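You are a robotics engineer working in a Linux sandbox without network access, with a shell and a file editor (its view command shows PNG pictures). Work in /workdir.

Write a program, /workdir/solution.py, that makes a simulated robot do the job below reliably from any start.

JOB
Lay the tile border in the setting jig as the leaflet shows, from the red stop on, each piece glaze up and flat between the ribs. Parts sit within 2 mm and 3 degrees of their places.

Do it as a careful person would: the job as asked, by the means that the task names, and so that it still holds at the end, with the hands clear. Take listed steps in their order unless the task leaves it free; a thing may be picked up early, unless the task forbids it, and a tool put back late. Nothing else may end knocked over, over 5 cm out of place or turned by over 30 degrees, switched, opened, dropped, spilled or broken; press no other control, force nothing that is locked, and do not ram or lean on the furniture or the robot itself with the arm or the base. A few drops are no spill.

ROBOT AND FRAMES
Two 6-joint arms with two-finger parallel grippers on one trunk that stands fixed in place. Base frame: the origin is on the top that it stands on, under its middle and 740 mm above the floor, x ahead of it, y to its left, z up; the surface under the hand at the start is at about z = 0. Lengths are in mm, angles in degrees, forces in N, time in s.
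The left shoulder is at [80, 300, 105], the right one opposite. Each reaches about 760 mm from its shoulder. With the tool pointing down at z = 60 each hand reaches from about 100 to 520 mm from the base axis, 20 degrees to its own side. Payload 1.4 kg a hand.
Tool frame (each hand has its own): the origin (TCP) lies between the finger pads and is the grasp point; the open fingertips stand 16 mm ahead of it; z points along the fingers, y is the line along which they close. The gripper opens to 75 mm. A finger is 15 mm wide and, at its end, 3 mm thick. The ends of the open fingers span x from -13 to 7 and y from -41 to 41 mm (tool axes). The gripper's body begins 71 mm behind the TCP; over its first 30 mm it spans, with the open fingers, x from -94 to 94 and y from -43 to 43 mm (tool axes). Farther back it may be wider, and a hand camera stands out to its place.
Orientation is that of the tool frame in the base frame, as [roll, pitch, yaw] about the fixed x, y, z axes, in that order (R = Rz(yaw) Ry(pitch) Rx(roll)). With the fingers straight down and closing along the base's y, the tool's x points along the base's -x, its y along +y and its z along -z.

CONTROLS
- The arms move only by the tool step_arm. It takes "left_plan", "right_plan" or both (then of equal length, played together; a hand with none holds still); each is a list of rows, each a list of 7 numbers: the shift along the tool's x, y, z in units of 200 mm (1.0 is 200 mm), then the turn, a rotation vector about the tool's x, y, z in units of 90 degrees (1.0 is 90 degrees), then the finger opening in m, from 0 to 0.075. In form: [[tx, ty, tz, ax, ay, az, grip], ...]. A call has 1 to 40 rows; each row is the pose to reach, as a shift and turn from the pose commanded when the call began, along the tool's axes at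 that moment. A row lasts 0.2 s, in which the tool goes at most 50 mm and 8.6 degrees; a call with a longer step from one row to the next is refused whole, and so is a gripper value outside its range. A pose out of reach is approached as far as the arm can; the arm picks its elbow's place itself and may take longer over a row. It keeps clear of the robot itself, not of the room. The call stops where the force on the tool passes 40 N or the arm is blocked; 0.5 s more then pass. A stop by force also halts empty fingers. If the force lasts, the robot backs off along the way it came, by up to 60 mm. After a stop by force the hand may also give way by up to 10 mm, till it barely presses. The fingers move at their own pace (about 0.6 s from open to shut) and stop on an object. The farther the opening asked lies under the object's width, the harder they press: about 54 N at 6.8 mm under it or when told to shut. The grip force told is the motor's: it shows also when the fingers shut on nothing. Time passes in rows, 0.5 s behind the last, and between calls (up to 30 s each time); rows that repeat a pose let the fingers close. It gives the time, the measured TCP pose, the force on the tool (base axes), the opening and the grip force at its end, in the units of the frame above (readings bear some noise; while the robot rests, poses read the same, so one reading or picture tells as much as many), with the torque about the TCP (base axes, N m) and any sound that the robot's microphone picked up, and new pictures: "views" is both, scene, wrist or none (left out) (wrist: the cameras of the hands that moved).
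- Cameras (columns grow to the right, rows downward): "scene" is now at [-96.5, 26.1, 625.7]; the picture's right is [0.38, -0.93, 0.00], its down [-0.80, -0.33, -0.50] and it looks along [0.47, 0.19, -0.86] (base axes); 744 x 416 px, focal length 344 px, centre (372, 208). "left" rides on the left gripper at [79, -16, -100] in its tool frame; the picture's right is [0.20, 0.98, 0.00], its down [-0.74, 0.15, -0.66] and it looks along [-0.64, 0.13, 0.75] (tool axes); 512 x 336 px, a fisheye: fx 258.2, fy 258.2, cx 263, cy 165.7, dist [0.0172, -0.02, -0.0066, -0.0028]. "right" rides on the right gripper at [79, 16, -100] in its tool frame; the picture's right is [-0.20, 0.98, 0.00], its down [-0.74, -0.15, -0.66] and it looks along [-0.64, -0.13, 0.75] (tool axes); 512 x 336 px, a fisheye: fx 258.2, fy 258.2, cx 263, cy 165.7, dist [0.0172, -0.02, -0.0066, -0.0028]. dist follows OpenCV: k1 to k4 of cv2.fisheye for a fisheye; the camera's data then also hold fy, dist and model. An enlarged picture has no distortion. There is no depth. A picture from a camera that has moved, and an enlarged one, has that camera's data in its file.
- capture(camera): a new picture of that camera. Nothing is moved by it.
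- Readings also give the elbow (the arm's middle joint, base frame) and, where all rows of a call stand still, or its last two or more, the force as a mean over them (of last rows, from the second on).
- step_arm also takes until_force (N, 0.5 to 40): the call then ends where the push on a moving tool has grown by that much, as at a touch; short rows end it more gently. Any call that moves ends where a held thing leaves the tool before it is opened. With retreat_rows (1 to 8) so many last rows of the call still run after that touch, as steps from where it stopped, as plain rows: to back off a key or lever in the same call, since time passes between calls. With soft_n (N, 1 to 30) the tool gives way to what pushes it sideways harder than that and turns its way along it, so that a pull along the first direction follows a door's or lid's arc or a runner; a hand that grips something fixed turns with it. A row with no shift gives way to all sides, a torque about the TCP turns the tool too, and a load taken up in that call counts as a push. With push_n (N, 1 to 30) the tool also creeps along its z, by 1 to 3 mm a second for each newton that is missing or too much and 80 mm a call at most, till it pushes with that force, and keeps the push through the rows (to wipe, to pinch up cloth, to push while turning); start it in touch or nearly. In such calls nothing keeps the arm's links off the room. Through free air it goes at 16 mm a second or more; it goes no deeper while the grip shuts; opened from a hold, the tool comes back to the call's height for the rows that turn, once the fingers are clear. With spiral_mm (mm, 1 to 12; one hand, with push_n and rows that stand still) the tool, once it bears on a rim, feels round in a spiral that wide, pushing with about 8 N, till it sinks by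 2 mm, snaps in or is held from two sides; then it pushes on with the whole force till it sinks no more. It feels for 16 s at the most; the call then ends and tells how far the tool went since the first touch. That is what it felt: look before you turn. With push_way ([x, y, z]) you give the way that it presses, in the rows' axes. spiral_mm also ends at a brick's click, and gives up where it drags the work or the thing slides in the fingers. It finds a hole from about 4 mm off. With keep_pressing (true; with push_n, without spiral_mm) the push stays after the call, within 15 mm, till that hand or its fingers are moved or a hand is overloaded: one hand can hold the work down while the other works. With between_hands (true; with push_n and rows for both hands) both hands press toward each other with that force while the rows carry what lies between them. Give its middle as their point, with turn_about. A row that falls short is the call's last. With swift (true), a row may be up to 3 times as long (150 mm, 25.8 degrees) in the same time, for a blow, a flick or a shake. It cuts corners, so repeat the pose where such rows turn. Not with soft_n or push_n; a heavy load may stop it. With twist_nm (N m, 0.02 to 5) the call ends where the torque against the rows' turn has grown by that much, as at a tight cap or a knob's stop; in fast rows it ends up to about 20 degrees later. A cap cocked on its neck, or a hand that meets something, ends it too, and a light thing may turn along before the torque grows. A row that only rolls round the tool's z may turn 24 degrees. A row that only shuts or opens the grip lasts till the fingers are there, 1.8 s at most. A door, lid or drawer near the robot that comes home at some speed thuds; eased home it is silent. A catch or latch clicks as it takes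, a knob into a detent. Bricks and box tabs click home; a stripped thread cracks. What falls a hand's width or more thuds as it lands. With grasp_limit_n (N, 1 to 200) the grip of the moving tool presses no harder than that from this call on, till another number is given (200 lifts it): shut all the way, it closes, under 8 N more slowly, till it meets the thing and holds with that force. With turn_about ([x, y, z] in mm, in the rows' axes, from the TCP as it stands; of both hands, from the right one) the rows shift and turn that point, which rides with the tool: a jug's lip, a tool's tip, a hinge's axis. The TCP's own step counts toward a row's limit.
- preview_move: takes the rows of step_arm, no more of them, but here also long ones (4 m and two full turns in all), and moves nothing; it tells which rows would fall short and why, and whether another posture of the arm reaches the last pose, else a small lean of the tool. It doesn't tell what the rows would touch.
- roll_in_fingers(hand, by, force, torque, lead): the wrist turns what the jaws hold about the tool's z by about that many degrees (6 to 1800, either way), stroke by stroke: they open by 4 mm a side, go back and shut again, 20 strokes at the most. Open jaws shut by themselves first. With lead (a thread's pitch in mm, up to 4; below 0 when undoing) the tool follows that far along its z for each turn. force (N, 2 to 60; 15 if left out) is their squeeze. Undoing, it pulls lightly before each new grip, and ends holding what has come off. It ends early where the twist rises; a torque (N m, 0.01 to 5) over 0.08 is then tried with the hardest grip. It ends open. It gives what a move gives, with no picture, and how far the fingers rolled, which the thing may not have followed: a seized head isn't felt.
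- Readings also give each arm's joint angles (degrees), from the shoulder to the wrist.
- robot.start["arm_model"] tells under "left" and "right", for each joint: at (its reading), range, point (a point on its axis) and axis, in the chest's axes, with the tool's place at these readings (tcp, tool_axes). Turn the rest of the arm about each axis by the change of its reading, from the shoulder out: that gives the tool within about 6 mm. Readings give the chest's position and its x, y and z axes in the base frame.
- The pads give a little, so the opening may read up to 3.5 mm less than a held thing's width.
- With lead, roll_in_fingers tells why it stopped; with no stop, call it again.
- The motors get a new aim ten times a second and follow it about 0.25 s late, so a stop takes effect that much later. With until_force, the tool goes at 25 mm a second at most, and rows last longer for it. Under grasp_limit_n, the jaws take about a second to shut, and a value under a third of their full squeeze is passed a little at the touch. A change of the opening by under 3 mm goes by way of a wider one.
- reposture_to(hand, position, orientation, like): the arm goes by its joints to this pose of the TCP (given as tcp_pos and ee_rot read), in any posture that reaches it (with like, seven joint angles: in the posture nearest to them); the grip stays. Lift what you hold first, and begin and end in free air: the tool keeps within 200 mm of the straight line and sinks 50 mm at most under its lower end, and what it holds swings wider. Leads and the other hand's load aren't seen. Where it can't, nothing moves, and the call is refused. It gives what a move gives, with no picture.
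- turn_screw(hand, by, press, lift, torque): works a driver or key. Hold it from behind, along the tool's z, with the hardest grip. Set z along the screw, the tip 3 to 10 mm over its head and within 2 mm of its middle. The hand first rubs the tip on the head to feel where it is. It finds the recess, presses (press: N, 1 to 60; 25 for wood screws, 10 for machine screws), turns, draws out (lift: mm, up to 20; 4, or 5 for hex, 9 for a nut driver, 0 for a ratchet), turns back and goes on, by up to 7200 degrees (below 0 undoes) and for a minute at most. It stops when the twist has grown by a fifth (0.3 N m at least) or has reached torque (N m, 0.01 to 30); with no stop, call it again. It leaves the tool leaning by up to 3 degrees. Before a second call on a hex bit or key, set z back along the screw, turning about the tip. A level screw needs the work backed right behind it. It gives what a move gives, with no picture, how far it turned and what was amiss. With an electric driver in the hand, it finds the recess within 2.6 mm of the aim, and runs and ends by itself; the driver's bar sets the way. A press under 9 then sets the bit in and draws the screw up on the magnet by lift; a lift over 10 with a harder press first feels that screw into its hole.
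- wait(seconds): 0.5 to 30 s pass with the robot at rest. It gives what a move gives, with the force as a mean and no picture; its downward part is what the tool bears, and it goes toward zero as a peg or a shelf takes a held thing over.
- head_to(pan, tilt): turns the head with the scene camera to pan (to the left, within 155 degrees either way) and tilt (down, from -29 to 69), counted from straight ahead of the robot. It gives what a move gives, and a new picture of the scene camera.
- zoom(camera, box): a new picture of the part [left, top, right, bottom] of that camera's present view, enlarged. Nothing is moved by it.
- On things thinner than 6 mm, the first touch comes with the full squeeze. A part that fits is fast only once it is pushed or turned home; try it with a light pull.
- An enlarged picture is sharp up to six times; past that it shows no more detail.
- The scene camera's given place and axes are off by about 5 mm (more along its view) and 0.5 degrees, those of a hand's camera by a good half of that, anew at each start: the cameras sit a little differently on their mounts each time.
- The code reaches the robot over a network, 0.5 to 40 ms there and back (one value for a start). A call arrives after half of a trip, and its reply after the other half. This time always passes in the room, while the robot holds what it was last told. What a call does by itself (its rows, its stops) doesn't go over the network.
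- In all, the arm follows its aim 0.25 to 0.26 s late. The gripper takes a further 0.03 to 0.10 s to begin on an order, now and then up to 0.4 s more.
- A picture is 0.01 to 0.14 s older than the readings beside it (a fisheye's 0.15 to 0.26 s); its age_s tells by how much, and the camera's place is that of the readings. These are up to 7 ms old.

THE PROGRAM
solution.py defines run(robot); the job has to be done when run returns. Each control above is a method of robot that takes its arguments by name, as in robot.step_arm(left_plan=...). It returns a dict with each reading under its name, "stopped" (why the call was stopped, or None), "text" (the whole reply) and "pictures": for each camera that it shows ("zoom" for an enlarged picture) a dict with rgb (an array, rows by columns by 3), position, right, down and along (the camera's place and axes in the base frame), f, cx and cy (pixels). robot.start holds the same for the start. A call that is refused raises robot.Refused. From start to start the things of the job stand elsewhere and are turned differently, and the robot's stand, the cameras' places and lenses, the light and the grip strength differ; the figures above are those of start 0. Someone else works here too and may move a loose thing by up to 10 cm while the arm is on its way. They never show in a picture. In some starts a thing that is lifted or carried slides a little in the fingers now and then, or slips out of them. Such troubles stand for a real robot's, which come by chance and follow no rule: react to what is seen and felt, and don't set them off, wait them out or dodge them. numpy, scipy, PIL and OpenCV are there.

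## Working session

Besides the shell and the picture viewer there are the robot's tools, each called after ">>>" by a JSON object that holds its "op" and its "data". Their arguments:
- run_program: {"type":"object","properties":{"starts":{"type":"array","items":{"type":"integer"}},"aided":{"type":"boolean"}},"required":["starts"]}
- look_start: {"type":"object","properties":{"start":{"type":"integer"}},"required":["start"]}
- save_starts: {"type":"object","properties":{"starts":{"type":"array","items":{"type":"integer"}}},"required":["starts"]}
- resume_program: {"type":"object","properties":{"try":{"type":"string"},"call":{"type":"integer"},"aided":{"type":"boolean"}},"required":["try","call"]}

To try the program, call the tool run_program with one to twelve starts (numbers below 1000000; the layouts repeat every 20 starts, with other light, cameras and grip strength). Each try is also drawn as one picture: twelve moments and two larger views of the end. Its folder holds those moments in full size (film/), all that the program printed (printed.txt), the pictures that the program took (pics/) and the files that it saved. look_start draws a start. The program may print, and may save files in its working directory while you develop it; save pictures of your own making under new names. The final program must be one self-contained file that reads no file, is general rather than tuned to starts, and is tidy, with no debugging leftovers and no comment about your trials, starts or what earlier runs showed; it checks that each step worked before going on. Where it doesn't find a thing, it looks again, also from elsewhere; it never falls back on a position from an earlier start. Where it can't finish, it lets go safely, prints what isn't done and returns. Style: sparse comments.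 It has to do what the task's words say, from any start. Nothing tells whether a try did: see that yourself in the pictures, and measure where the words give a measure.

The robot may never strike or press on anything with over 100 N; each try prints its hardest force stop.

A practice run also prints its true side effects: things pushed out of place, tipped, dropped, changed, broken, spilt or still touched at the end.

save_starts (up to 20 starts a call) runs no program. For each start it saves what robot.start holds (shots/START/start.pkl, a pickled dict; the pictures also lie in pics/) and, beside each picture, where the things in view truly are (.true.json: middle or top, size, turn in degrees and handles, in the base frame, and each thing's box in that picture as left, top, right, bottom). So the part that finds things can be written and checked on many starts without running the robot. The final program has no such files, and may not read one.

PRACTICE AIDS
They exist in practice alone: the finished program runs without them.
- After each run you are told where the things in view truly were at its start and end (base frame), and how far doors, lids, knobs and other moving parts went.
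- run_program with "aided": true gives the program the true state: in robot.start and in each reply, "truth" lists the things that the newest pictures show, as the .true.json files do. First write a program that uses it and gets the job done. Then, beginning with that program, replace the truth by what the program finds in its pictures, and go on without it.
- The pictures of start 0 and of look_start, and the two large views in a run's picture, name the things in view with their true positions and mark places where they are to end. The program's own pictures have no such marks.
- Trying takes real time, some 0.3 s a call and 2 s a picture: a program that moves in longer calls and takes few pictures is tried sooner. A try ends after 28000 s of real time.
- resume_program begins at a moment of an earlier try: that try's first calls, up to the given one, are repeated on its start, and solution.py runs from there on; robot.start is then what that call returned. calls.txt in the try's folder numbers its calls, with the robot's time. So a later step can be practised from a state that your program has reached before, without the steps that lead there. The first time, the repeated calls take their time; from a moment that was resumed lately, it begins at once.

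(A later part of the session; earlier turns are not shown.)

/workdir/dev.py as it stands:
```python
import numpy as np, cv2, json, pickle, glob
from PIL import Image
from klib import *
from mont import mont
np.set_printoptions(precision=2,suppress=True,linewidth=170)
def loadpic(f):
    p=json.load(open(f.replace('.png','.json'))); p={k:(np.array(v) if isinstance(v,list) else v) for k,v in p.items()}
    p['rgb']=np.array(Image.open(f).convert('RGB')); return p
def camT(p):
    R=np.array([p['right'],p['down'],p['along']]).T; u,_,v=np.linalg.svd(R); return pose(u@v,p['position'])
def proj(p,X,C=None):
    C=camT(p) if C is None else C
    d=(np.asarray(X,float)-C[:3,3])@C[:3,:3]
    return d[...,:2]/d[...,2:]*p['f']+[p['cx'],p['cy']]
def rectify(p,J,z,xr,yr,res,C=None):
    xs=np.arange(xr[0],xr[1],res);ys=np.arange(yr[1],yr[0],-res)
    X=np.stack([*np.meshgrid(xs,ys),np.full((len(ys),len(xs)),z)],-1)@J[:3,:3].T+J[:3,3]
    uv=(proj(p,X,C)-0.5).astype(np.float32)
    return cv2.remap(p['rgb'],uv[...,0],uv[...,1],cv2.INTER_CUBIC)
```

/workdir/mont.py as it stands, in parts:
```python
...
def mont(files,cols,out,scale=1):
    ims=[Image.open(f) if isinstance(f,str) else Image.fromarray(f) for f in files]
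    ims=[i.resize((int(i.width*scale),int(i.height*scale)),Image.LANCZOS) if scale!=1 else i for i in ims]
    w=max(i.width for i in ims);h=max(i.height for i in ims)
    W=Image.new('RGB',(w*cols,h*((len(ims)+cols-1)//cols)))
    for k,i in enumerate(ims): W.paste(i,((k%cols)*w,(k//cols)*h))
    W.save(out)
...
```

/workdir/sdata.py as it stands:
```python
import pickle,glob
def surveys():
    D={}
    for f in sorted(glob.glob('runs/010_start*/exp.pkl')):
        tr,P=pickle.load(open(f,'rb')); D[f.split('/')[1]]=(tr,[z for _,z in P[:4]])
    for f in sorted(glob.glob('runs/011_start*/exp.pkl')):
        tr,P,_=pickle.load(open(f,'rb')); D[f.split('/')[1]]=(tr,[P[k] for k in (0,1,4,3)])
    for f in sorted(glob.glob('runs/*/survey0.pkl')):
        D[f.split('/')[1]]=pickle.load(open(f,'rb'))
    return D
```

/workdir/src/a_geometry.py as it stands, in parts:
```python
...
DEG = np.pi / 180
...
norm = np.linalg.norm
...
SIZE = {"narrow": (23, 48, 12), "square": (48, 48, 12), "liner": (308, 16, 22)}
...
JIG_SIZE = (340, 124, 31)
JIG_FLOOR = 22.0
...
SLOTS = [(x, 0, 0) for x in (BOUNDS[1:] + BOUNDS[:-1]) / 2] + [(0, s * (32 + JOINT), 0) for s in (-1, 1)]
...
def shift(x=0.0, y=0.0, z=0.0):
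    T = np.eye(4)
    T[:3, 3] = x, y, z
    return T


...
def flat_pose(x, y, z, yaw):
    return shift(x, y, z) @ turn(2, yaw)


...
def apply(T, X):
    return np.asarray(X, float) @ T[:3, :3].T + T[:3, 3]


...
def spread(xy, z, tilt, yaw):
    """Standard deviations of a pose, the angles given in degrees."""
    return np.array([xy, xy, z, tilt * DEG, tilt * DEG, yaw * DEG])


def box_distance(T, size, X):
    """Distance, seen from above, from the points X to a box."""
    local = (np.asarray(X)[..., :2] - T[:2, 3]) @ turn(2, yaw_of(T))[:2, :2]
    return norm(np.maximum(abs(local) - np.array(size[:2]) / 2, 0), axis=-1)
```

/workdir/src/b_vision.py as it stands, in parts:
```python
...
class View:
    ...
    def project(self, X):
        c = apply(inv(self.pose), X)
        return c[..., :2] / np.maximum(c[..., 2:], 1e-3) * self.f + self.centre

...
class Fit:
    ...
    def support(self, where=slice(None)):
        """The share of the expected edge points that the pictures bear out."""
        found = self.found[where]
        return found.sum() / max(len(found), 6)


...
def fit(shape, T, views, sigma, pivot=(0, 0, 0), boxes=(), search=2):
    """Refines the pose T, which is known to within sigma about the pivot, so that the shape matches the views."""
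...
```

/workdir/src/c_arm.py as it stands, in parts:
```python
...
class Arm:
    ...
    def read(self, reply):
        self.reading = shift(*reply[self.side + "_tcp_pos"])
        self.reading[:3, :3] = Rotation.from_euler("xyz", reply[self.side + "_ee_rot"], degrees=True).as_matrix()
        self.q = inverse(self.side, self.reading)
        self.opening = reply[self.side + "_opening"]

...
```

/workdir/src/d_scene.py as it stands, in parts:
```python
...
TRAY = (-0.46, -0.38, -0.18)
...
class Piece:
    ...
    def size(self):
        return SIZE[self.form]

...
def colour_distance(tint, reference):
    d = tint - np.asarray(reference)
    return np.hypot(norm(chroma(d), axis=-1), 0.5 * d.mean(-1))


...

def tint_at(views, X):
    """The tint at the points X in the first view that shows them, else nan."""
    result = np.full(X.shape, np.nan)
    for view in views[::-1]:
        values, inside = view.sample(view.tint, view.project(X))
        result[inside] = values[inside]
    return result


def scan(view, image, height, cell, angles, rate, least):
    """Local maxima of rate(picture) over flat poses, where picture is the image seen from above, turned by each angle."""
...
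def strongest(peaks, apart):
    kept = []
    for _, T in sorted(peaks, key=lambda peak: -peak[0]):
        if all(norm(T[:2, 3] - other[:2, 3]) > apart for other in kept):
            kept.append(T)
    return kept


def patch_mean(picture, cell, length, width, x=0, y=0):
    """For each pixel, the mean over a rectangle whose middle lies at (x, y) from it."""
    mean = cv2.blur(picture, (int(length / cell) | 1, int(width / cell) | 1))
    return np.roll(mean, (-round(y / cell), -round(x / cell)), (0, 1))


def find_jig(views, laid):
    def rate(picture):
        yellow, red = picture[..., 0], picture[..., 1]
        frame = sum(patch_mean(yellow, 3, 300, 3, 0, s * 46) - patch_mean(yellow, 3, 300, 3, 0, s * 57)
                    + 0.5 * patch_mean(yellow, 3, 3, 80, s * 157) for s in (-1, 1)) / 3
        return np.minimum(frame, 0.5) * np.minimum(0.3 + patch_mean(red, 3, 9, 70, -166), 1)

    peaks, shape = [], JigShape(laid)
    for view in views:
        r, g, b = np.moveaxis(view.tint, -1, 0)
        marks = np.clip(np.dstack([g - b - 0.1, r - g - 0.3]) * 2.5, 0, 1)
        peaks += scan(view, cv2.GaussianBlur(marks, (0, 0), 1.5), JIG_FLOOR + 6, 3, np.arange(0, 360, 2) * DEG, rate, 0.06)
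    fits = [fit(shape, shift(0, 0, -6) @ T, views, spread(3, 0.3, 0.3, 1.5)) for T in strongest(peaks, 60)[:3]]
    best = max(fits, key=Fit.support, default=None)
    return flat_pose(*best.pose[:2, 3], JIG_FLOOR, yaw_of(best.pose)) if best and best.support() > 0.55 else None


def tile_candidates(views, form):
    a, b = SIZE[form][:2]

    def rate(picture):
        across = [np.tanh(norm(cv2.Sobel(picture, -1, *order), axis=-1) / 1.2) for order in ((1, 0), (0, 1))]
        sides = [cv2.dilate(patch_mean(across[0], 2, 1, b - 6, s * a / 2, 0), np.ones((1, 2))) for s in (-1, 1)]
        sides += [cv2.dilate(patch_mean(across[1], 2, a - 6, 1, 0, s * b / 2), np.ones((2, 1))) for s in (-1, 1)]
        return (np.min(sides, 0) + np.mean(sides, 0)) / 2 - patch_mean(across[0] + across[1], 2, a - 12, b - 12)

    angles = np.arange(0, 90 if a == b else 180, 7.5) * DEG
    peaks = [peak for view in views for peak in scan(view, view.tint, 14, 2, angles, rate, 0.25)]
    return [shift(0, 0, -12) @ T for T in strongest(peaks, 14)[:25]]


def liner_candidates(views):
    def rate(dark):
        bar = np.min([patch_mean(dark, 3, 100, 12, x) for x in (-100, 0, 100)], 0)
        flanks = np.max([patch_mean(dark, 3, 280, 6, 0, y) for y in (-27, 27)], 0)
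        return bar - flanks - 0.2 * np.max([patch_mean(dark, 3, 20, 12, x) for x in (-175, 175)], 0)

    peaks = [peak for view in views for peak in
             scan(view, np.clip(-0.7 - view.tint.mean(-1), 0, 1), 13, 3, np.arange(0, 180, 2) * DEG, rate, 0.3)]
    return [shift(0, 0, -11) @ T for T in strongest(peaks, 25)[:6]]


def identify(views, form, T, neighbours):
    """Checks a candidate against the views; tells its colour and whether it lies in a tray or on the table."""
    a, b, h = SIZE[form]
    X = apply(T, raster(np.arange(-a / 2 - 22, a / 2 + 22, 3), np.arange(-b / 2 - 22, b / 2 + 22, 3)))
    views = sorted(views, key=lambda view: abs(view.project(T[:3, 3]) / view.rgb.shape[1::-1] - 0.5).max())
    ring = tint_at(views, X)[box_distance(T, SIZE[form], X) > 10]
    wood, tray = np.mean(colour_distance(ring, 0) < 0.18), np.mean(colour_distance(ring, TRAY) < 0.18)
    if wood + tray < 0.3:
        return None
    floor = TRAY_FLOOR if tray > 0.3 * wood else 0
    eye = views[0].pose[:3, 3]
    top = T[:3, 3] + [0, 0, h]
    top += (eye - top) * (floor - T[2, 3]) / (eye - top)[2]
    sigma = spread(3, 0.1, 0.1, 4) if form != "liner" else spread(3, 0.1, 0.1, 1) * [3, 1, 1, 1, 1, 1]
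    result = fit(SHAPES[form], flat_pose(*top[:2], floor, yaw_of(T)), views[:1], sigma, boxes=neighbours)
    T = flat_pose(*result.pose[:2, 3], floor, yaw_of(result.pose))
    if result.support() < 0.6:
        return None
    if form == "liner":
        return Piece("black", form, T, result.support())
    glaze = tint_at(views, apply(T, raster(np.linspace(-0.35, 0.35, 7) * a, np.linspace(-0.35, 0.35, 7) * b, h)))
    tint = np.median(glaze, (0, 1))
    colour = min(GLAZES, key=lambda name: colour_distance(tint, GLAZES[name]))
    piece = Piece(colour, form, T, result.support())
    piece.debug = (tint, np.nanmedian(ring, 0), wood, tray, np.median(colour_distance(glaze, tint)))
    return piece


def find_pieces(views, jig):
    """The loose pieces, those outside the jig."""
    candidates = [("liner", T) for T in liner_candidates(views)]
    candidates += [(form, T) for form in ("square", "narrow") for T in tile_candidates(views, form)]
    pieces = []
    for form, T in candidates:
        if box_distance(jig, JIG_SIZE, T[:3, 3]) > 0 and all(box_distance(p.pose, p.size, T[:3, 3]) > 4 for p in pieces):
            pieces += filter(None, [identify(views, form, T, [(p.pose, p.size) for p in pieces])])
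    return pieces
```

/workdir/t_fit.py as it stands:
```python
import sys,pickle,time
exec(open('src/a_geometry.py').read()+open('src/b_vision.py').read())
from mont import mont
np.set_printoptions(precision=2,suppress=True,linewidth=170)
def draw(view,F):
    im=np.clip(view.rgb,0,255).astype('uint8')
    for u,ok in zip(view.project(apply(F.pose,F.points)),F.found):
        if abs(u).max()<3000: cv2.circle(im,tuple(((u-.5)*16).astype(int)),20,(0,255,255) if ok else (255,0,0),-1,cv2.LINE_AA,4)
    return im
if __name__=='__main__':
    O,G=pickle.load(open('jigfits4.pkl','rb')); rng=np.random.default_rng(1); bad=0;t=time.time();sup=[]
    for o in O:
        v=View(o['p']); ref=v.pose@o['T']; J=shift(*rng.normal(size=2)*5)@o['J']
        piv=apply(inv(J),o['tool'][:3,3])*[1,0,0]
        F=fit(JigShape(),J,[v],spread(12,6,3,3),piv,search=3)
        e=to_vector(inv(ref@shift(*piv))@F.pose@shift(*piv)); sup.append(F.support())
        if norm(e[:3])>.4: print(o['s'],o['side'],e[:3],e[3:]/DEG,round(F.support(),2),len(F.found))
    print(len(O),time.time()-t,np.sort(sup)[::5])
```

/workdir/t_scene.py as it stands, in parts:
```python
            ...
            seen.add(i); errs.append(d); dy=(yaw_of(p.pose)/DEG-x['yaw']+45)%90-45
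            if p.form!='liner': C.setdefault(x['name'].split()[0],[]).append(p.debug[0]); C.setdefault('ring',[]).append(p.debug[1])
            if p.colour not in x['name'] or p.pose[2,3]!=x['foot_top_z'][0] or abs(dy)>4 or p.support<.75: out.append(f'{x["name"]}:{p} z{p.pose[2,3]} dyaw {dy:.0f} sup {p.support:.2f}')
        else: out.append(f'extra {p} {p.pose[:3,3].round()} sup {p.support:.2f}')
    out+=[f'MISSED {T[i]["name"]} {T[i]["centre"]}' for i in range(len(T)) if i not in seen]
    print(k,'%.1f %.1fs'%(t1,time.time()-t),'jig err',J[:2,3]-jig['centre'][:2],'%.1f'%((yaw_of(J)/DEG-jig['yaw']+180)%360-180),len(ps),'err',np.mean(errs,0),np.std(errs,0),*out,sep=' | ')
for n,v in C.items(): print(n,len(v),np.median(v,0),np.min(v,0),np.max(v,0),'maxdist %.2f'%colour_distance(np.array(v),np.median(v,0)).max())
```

View /workdir/v/a.png

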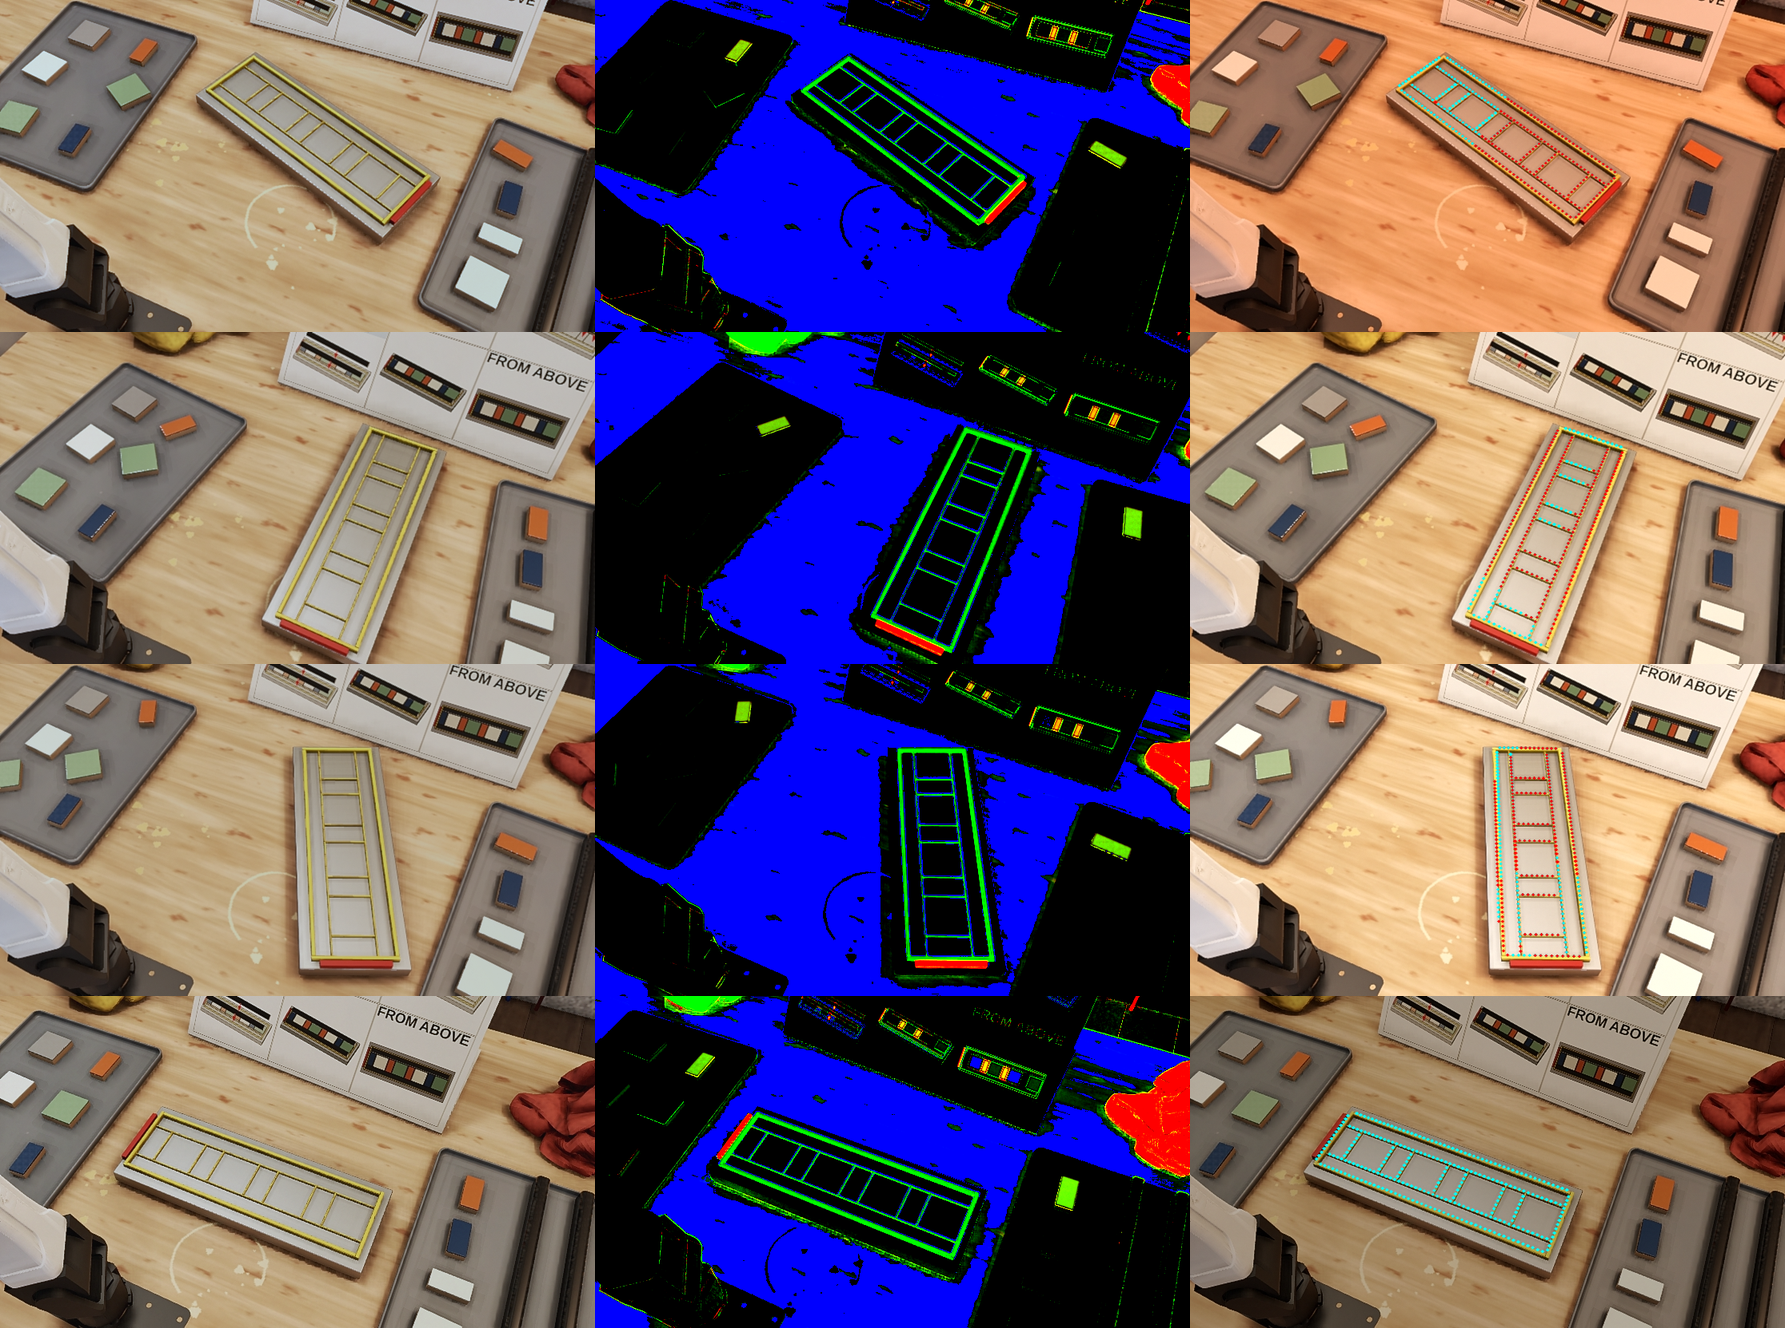

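```bash
cd /workdir; python - <<'EOF'
p='/workdir/src/d_scene.py'; s=open(p).read()
s=s.replace('''def tint_at(views, X):''','''def facing(views, T):
    """The views, the one with T nearest to its middle first."""
    return sorted(views, key=lambda view: abs(view.project(T[:3, 3]) / view.rgb.shape[1::-1] - 0.5).max())


def tint_at(views, X):''')
s=s.replace('''    views = sorted(views, key=lambda view: abs(view.project(T[:3, 3]) / view.rgb.shape[1::-1] - 0.5).max())
''','''    views = facing(views, T)
''')
s=s.replace('''    fits = [fit(shape, shift(0, 0, -6) @ T, views, spread(3, 0.3, 0.3, 1.5)) for T in strongest(peaks, 60)[:3]]''',
'''    fits = [fit(shape, shift(0, 0, -6) @ T, facing(views, T)[:1], spread(4, 0.3, 0.3, 1.5))
            for _, T in strongest(peaks, 60)[:3]]''')
s=s.replace('''    for _, T in sorted(peaks, key=lambda peak: -peak[0]):
        if all(norm(T[:2, 3] - other[:2, 3]) > apart for other in kept):
            kept.append(T)''','''    for peak in sorted(peaks, key=lambda peak: -peak[0]):
        if all(norm(peak[1][:2, 3] - other[1][:2, 3]) > apart for other in kept):
            kept.append(peak)''')
s=s.replace('''    def rate(picture):
        yellow, red = picture[..., 0], picture[..., 1]
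        frame = sum(patch_mean(yellow, 3, 300, 3, 0, s * 46) - patch_mean(yellow, 3, 300, 3, 0, s * 57)
                    + 0.5 * patch_mean(yellow, 3, 3, 80, s * 157) for s in (-1, 1)) / 3
        return np.minimum(frame, 0.5) * np.minimum(0.3 + patch_mean(red, 3, 9, 70, -166), 1)
''','''    def rate(picture):
        yellow, red = cv2.split(picture)
        sides, ends = patch_mean(yellow, 4, 300, 4), patch_mean(yellow, 4, 4, 80)
        frame = sum(moved(sides, 4, 0, s * 47) - moved(sides, 4, 0, s * 60) + 0.5 * moved(ends, 4, s * 157, 0) for s in (-1, 1))
        return np.minimum(frame / 3, 0.5) * np.minimum(0.3 + moved(patch_mean(red, 4, 4, 70), 4, -166, 0), 1)
''')
s=s.replace("(0, 0), 1.5), JIG_FLOOR + 6, 3, np.arange(0, 360, 2) * DEG, rate, 0.06)","(0, 0), 2), JIG_FLOOR + 6, 4, np.arange(0, 360, 3) * DEG, rate, 0.05)")
a=s.index("def patch_mean"); b=s.index("def find_jig")
s=s[:a]+'''def patch_mean(picture, cell, length, width):
    return cv2.blur(picture, (int(length / cell) | 1, int(width / cell) | 1))


def moved(picture, cell, x, y):
    """For each pixel, the value at (x, y) from it."""
    return np.roll(picture, (-round(y / cell), -round(x / cell)), (0, 1))


'''+s[b:]
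a=s.index("def tile_candidates"); b=s.index("def identify")
s=s[:a]+'''def tile_candidates(views, form):
    """Rectangles of the tile's size with an edge on every side and none inside."""
    a, b = SIZE[form][:2]

    def rate(picture):
        across = [np.tanh(np.sqrt(cv2.transform(cv2.Sobel(picture, -1, *order) ** 2, np.ones((1, 3)))) / 1.2)
                  for order in ((1, 0), (0, 1))]
        ends = cv2.dilate(patch_mean(across[0], 2, 1, b - 6), np.ones((1, 2)))
        flanks = cv2.dilate(patch_mean(across[1], 2, a - 6, 1), np.ones((2, 1)))
        sides = [moved(ends, 2, s * a / 2, 0) for s in (-1, 1)] + [moved(flanks, 2, 0, s * b / 2) for s in (-1, 1)]
        return (np.min(sides, 0) + np.mean(sides, 0)) / 2 - 2 * patch_mean(across[0] + across[1], 2, a - 12, b - 12)

    angles = np.arange(0, 90 if a == b else 180, 7.5) * DEG
    peaks = [peak for view in views for peak in scan(view, view.tint, 15, 2, angles, rate, 0.1)]
    return [(score, form, shift(0, 0, -12) @ T) for score, T in strongest(peaks, 14)[:16]]


def liner_candidates(views):
    """Dark bars of the liner's size."""
    def rate(dark):
        third, flank, end = (patch_mean(dark, 3, *size) for size in ((100, 12), (280, 6), (20, 12)))
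        return (np.mean([moved(third, 3, x, 0) for x in (-104, -104, 0, 104, 104)], 0)
                - np.maximum(moved(flank, 3, 0, -27), moved(flank, 3, 0, 27))
                - 0.1 * (moved(end, 3, -172, 0) + moved(end, 3, 172, 0)))

    peaks = [peak for view in views for peak in
             scan(view, np.clip(-0.7 - view.tint.mean(-1), 0, 1), 13, 3, np.arange(0, 180, 3) * DEG, rate, 0.3)]
    return [(score + 1, "liner", shift(0, 0, -11) @ T) for score, T in strongest(peaks, 25)[:6]]


'''+s[b:]
a=s.index("def find_pieces")
s=s[:a]+'''def find_pieces(views, jig):
    """The loose pieces, those outside the jig."""
    candidates = liner_candidates(views) + tile_candidates(views, "square") + tile_candidates(views, "narrow")
    pieces = []
    for score, form, T in sorted(candidates, key=lambda candidate: -candidate[0]):
        if box_distance(jig, JIG_SIZE, T[:3, 3]) > 0 and all(box_distance(p.pose, p.size, T[:3, 3]) > 6 for p in pieces):
            pieces += filter(None, [identify(views, form, T, [(p.pose, p.size) for p in pieces])])
            if pieces and not hasattr(pieces[-1],'score'): pieces[-1].score=score
    return pieces


'''
s=s.replace("    wood, tray = np.mean(colour_distance(ring, 0) < 0.18), np.mean(colour_distance(ring, TRAY) < 0.18)","    wood, tray = np.mean(colour_distance(ring, 0) < 0.12), np.mean(colour_distance(ring, TRAY) < 0.12)")
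s=s.replace("if result.support() < 0.6:\n        return None\n    if form","if result.support() < 0.5:\n        return None\n    if form")
s=s.replace('''        return Piece("black", form, T, result.support())''','''        piece = Piece("black", form, T, result.support()); piece.debug=(0,0,wood,tray,0); return piece''')
s=s.replace("np.median(colour_distance(glaze, tint))","np.percentile(colour_distance(glaze, tint),90)")
open(p,'w').write(s)
p='/workdir/t_scene.py'; s=open(p).read()
s=s.replace("            if p.form!='liner':","            Q.setdefault('liner' if p.form=='liner' else p.colour,[]).append([p.score,p.support,*p.debug[2:]])\n            if p.form!='liner':").replace("C={}","C={};Q={}")
s=s.replace("sup {p.support:.2f}')\n    out","{np.array([p.score,p.support,*p.debug[2:]])}')\n    out").replace(" or p.support<.75","")
s+="for n,v in Q.items(): print(n,'score,sup,wood,tray,uneven',np.min(v,0),np.median(v,0),np.max(v,0))\n"
s=s.replace("len(ps),'err',np.mean(errs,0),np.std(errs,0),*out,sep=' | ')","len(ps),'maxerr',np.abs(errs).max(0),'|',' | '.join(out))")
open(p,'w').write(s)
EOF
python t_scene.py
```

```text
010_start10 3.0 10.9s jig err [-5.93 -3.28] 0.2 12 maxerr [11.14  8.31] | 
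010_start12 3.4 10.4s jig err [3.83 2.92] -0.3 12 maxerr [5.59 6.08] | 
010_start13 3.2 11.0s jig err [ 0.68 -0.17] -0.2 13 maxerr [1.62 1.13] | extra grey square [372. 601.   4.] [0.87 0.76 0.   1.   0.01] | extra white square [500. 126.   0.] [0.17 0.62 0.29 0.03 0.03] | extra white square [493.  39.   0.] [0.13 0.69 0.34 0.02 0.03] | MISSED green square tile [181.0, 598.0, 10.0]
010_start16 2.9 10.3s jig err [-1.76 -6.39] -0.3 13 maxerr [7.2  8.83] | extra grey square [423. 581.   4.] [0.87 0.68 0.   0.98 0.01] | extra white square [567. 159.   0.] [0.31 0.55 0.32 0.03 0.02] | extra white square [565. 111.   0.] [0.2  0.6  0.3  0.07 0.02] | extra white square [565.  20.   0.] [0.2  0.71 0.34 0.08 0.03] | MISSED blue narrow tile [224.0, 509.0, 10.0] | MISSED green square tile [216.0, 616.0, 10.0]
010_start19 3.5 12.1s jig err [-9.94 -6.78] -0.2 14 maxerr [12.69 13.05] | extra white square [534. -20.   4.] [0.19 0.56 0.27 0.14 0.03] | extra white square [529. -91.   4.] [0.14 0.62 0.38 0.12 0.03]
010_start2 3.4 11.2s jig err [ 5.17 -0.54] 0.9 14 maxerr [6.57 5.53] | extra white square [554.  39.   4.] [0.21 0.69 0.29 0.11 0.03] | extra white square [549. -60.   0.] [0.17 0.69 0.34 0.04 0.02]
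010_start6 3.0 9.6s jig err [-1.69 -0.47] 0.1 12 maxerr [3.93 3.25] | 
011_start3 3.0 10.5s jig err [-1.21  2.56] 0.0 12 maxerr [2.92 3.44] | extra blue narrow [324. 530.   4.] [0.35 0.84 0.   0.91 0.06] | MISSED blue narrow tile [271.0, 496.0, 10.0]
011_start4 3.0 10.6s jig err [-2.59 -1.17] 0.7 14 maxerr [7.14 3.23] | extra grey square [376. 623.   4.] [0.89 0.97 0.   0.88 0.01] | extra white square [544. 128.   4.] [0.24 0.69 0.29 0.12 0.02] | extra white square [557.  41.   0.] [0.18 0.66 0.37 0.06 0.02] | extra white square [543. 180.   0.] [0.17 0.54 0.28 0.06 0.02] | MISSED blue narrow tile [210.0, 495.0, 10.0]
white 27 [0.04 0.22 0.46] [0.01 0.17 0.38] [0.14 0.32 0.62] maxdist 0.07
ring 82 [-0.39 -0.3  -0.09] [-0.48 -0.39 -0.18] [-0.29 -0.24 -0.02] maxdist 0.08
grey 6 [-0.21 -0.12  0.07] [-0.23 -0.14  0.04] [-0.19 -0.11  0.1 ] maxdist 0.02
green 16 [-0.25 -0.    0.03] [-0.3  -0.04 -0.04] [-0.22  0.07  0.17] maxdist 0.09
blue 15 [-1.46 -1.04 -0.41] [-1.63 -1.17 -0.48] [-1.11 -0.8  -0.29] maxdist 0.21
orange 18 [-0.03 -0.48 -0.94] [-0.04 -0.52 -0.99] [-0.01 -0.43 -0.87] maxdist 0.06
liner score,sup,wood,tray,uneven [1.61 0.86 0.05 0.   0.  ] [1.75 0.96 0.1  0.73 0.  ] [1.95 1.   0.77 0.78 0.  ]
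white score,sup,wood,tray,uneven [0.92 0.67 0.   0.75 0.  ] [0.95 0.87 0.   0.98 0.01] [0.97 1.   0.01 1.   0.01]
grey score,sup,wood,tray,uneven [0.85 0.63 0.   0.93 0.01] [0.87 0.75 0.   0.98 0.01] [0.88 0.89 0.   1.   0.01]
green score,sup,wood,tray,uneven [0.76 0.62 0.   0.79 0.01] [0.86 0.77 0.   0.93 0.01] [0.9  0.9  0.04 1.   0.02]
blue score,sup,wood,tray,uneven [0.34 0.68 0.   0.71 0.02] [0.72 0.77 0.   0.98 0.03] [0.79 0.87 0.   1.   0.06]
orange score,sup,wood,tray,uneven [0.6  0.61 0.   0.82 0.02] [0.75 0.83 0.   0.93 0.05] [0.8  0.94 0.01 0.99 0.29]
```

```bash
cd /workdir
cat > /tmp/c.py <<'EOF'
exec(open('t_fit.py').read().split("if __name__")[0])
import json,glob
from dev import loadpic
for s in range(20):
    tr={}
    for f in glob.glob(f'shots/{s}/pics/*.true.json'):
        for t in json.load(open(f))['things']: tr[(t['name'],tuple(t['centre']))]=t
    tr=list(tr.values()); jig=[t for t in tr if 'jig' in t['name']][0]; J=flat_pose(*jig['centre'][:2],22,jig['yaw']*DEG)
    lf=[t for t in tr if 'leaflet' in t['name']]
    S=apply(J,SLOTS[:8]); P=np.array([t['centre'] for t in tr if t['name'].endswith('tile')])
    o=f"{s} jig {jig['centre'][:2]} {jig['yaw']} slot xmax {S[:,0].max():.0f} tile xmax {P[:,0].max():.0f}"
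    if lf:
        L=flat_pose(*lf[0]['centre'][:2],0,lf[0]['yaw']*DEG); o+=f" leaflet {lf[0]['centre'][:2]} {lf[0]['yaw']} slot-dist {box_distance(L,lf[0]['size'],S).min():.0f} tile-dist {box_distance(L,lf[0]['size'],P).min():.0f}"
    for t in tr:
        if 'shirt' in t['name']: o+=f" shirt-dist {norm(P[:,:2]-t['centre'][:2],axis=1).min():.0f}"
    print(o)
a=loadpic('runs/008_start0/pics/008_zoom.png')['rgb'];b=loadpic('runs/009_start0/pics/011_zoom.png')['rgb'];c=loadpic('runs/009_start0/pics/034_scene.png')['rgb']
mont([a,b,c,'runs/013_start4/film/'+sorted(__import__('os').listdir('runs/013_start4/film'))[5]],2,'v/a.png',.85)
EOF
python /tmp/c.py
```

```text
0 jig [270.0, 210.0] -90.0 slot xmax 270 tile xmax 371 leaflet [590.0, 255.0] -91.0 slot-dist 220 tile-dist 144 shirt-dist 235
1 jig [363.0, 100.0] -2.0 slot xmax 493 tile xmax 470 shirt-dist 259
2 jig [323.0, 105.0] 23.0 slot xmax 443 tile xmax 437 shirt-dist 247
3 jig [370.0, 160.0] -90.0 slot xmax 370 tile xmax 478 shirt-dist 252
4 jig [320.0, 210.0] -90.0 slot xmax 320 tile xmax 404 leaflet [606.0, 227.0] -85.0 slot-dist 177 tile-dist 134 shirt-dist 252
5 jig [326.0, 185.0] 44.0 slot xmax 419 tile xmax 425 shirt-dist 235
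6 jig [370.0, -280.0] 167.0 slot xmax 509 tile xmax 449 shirt-dist 218
7 jig [320.0, 210.0] -90.0 slot xmax 320 tile xmax 438 leaflet [620.0, 200.0] -93.0 slot-dist 197 tile-dist 82 shirt-dist 245
8 jig [381.0, 171.0] 105.0 slot xmax 418 tile xmax 497 shirt-dist 228
9 jig [382.0, 190.0] 28.0 slot xmax 497 tile xmax 475 shirt-dist 237
10 jig [387.0, 175.0] 70.0 slot xmax 431 tile xmax 470 shirt-dist 249
11 jig [370.0, 160.0] -90.0 slot xmax 370 tile xmax 475 shirt-dist 235
12 jig [358.0, 181.0] 160.0 slot xmax 492 tile xmax 463 shirt-dist 247
13 jig [270.0, 210.0] -90.0 slot xmax 270 tile xmax 375 leaflet [572.0, 211.0] -94.0 slot-dist 196 tile-dist 104 shirt-dist 235
14 jig [379.0, 174.0] 38.0 slot xmax 481 tile xmax 472 shirt-dist 254
15 jig [370.0, 160.0] -90.0 slot xmax 370 tile xmax 457 shirt-dist 260
16 jig [320.0, 210.0] -90.0 slot xmax 320 tile xmax 425 leaflet [637.0, 205.0] -91.0 slot-dist 218 tile-dist 121 shirt-dist 235
17 jig [306.0, 195.0] -2.0 slot xmax 436 tile xmax 425 shirt-dist 235
18 jig [370.0, 160.0] -90.0 slot xmax 370 tile xmax 470 shirt-dist 245
19 jig [326.0, 82.0] -1.0 slot xmax 456 tile xmax 429 shirt-dist 251
```

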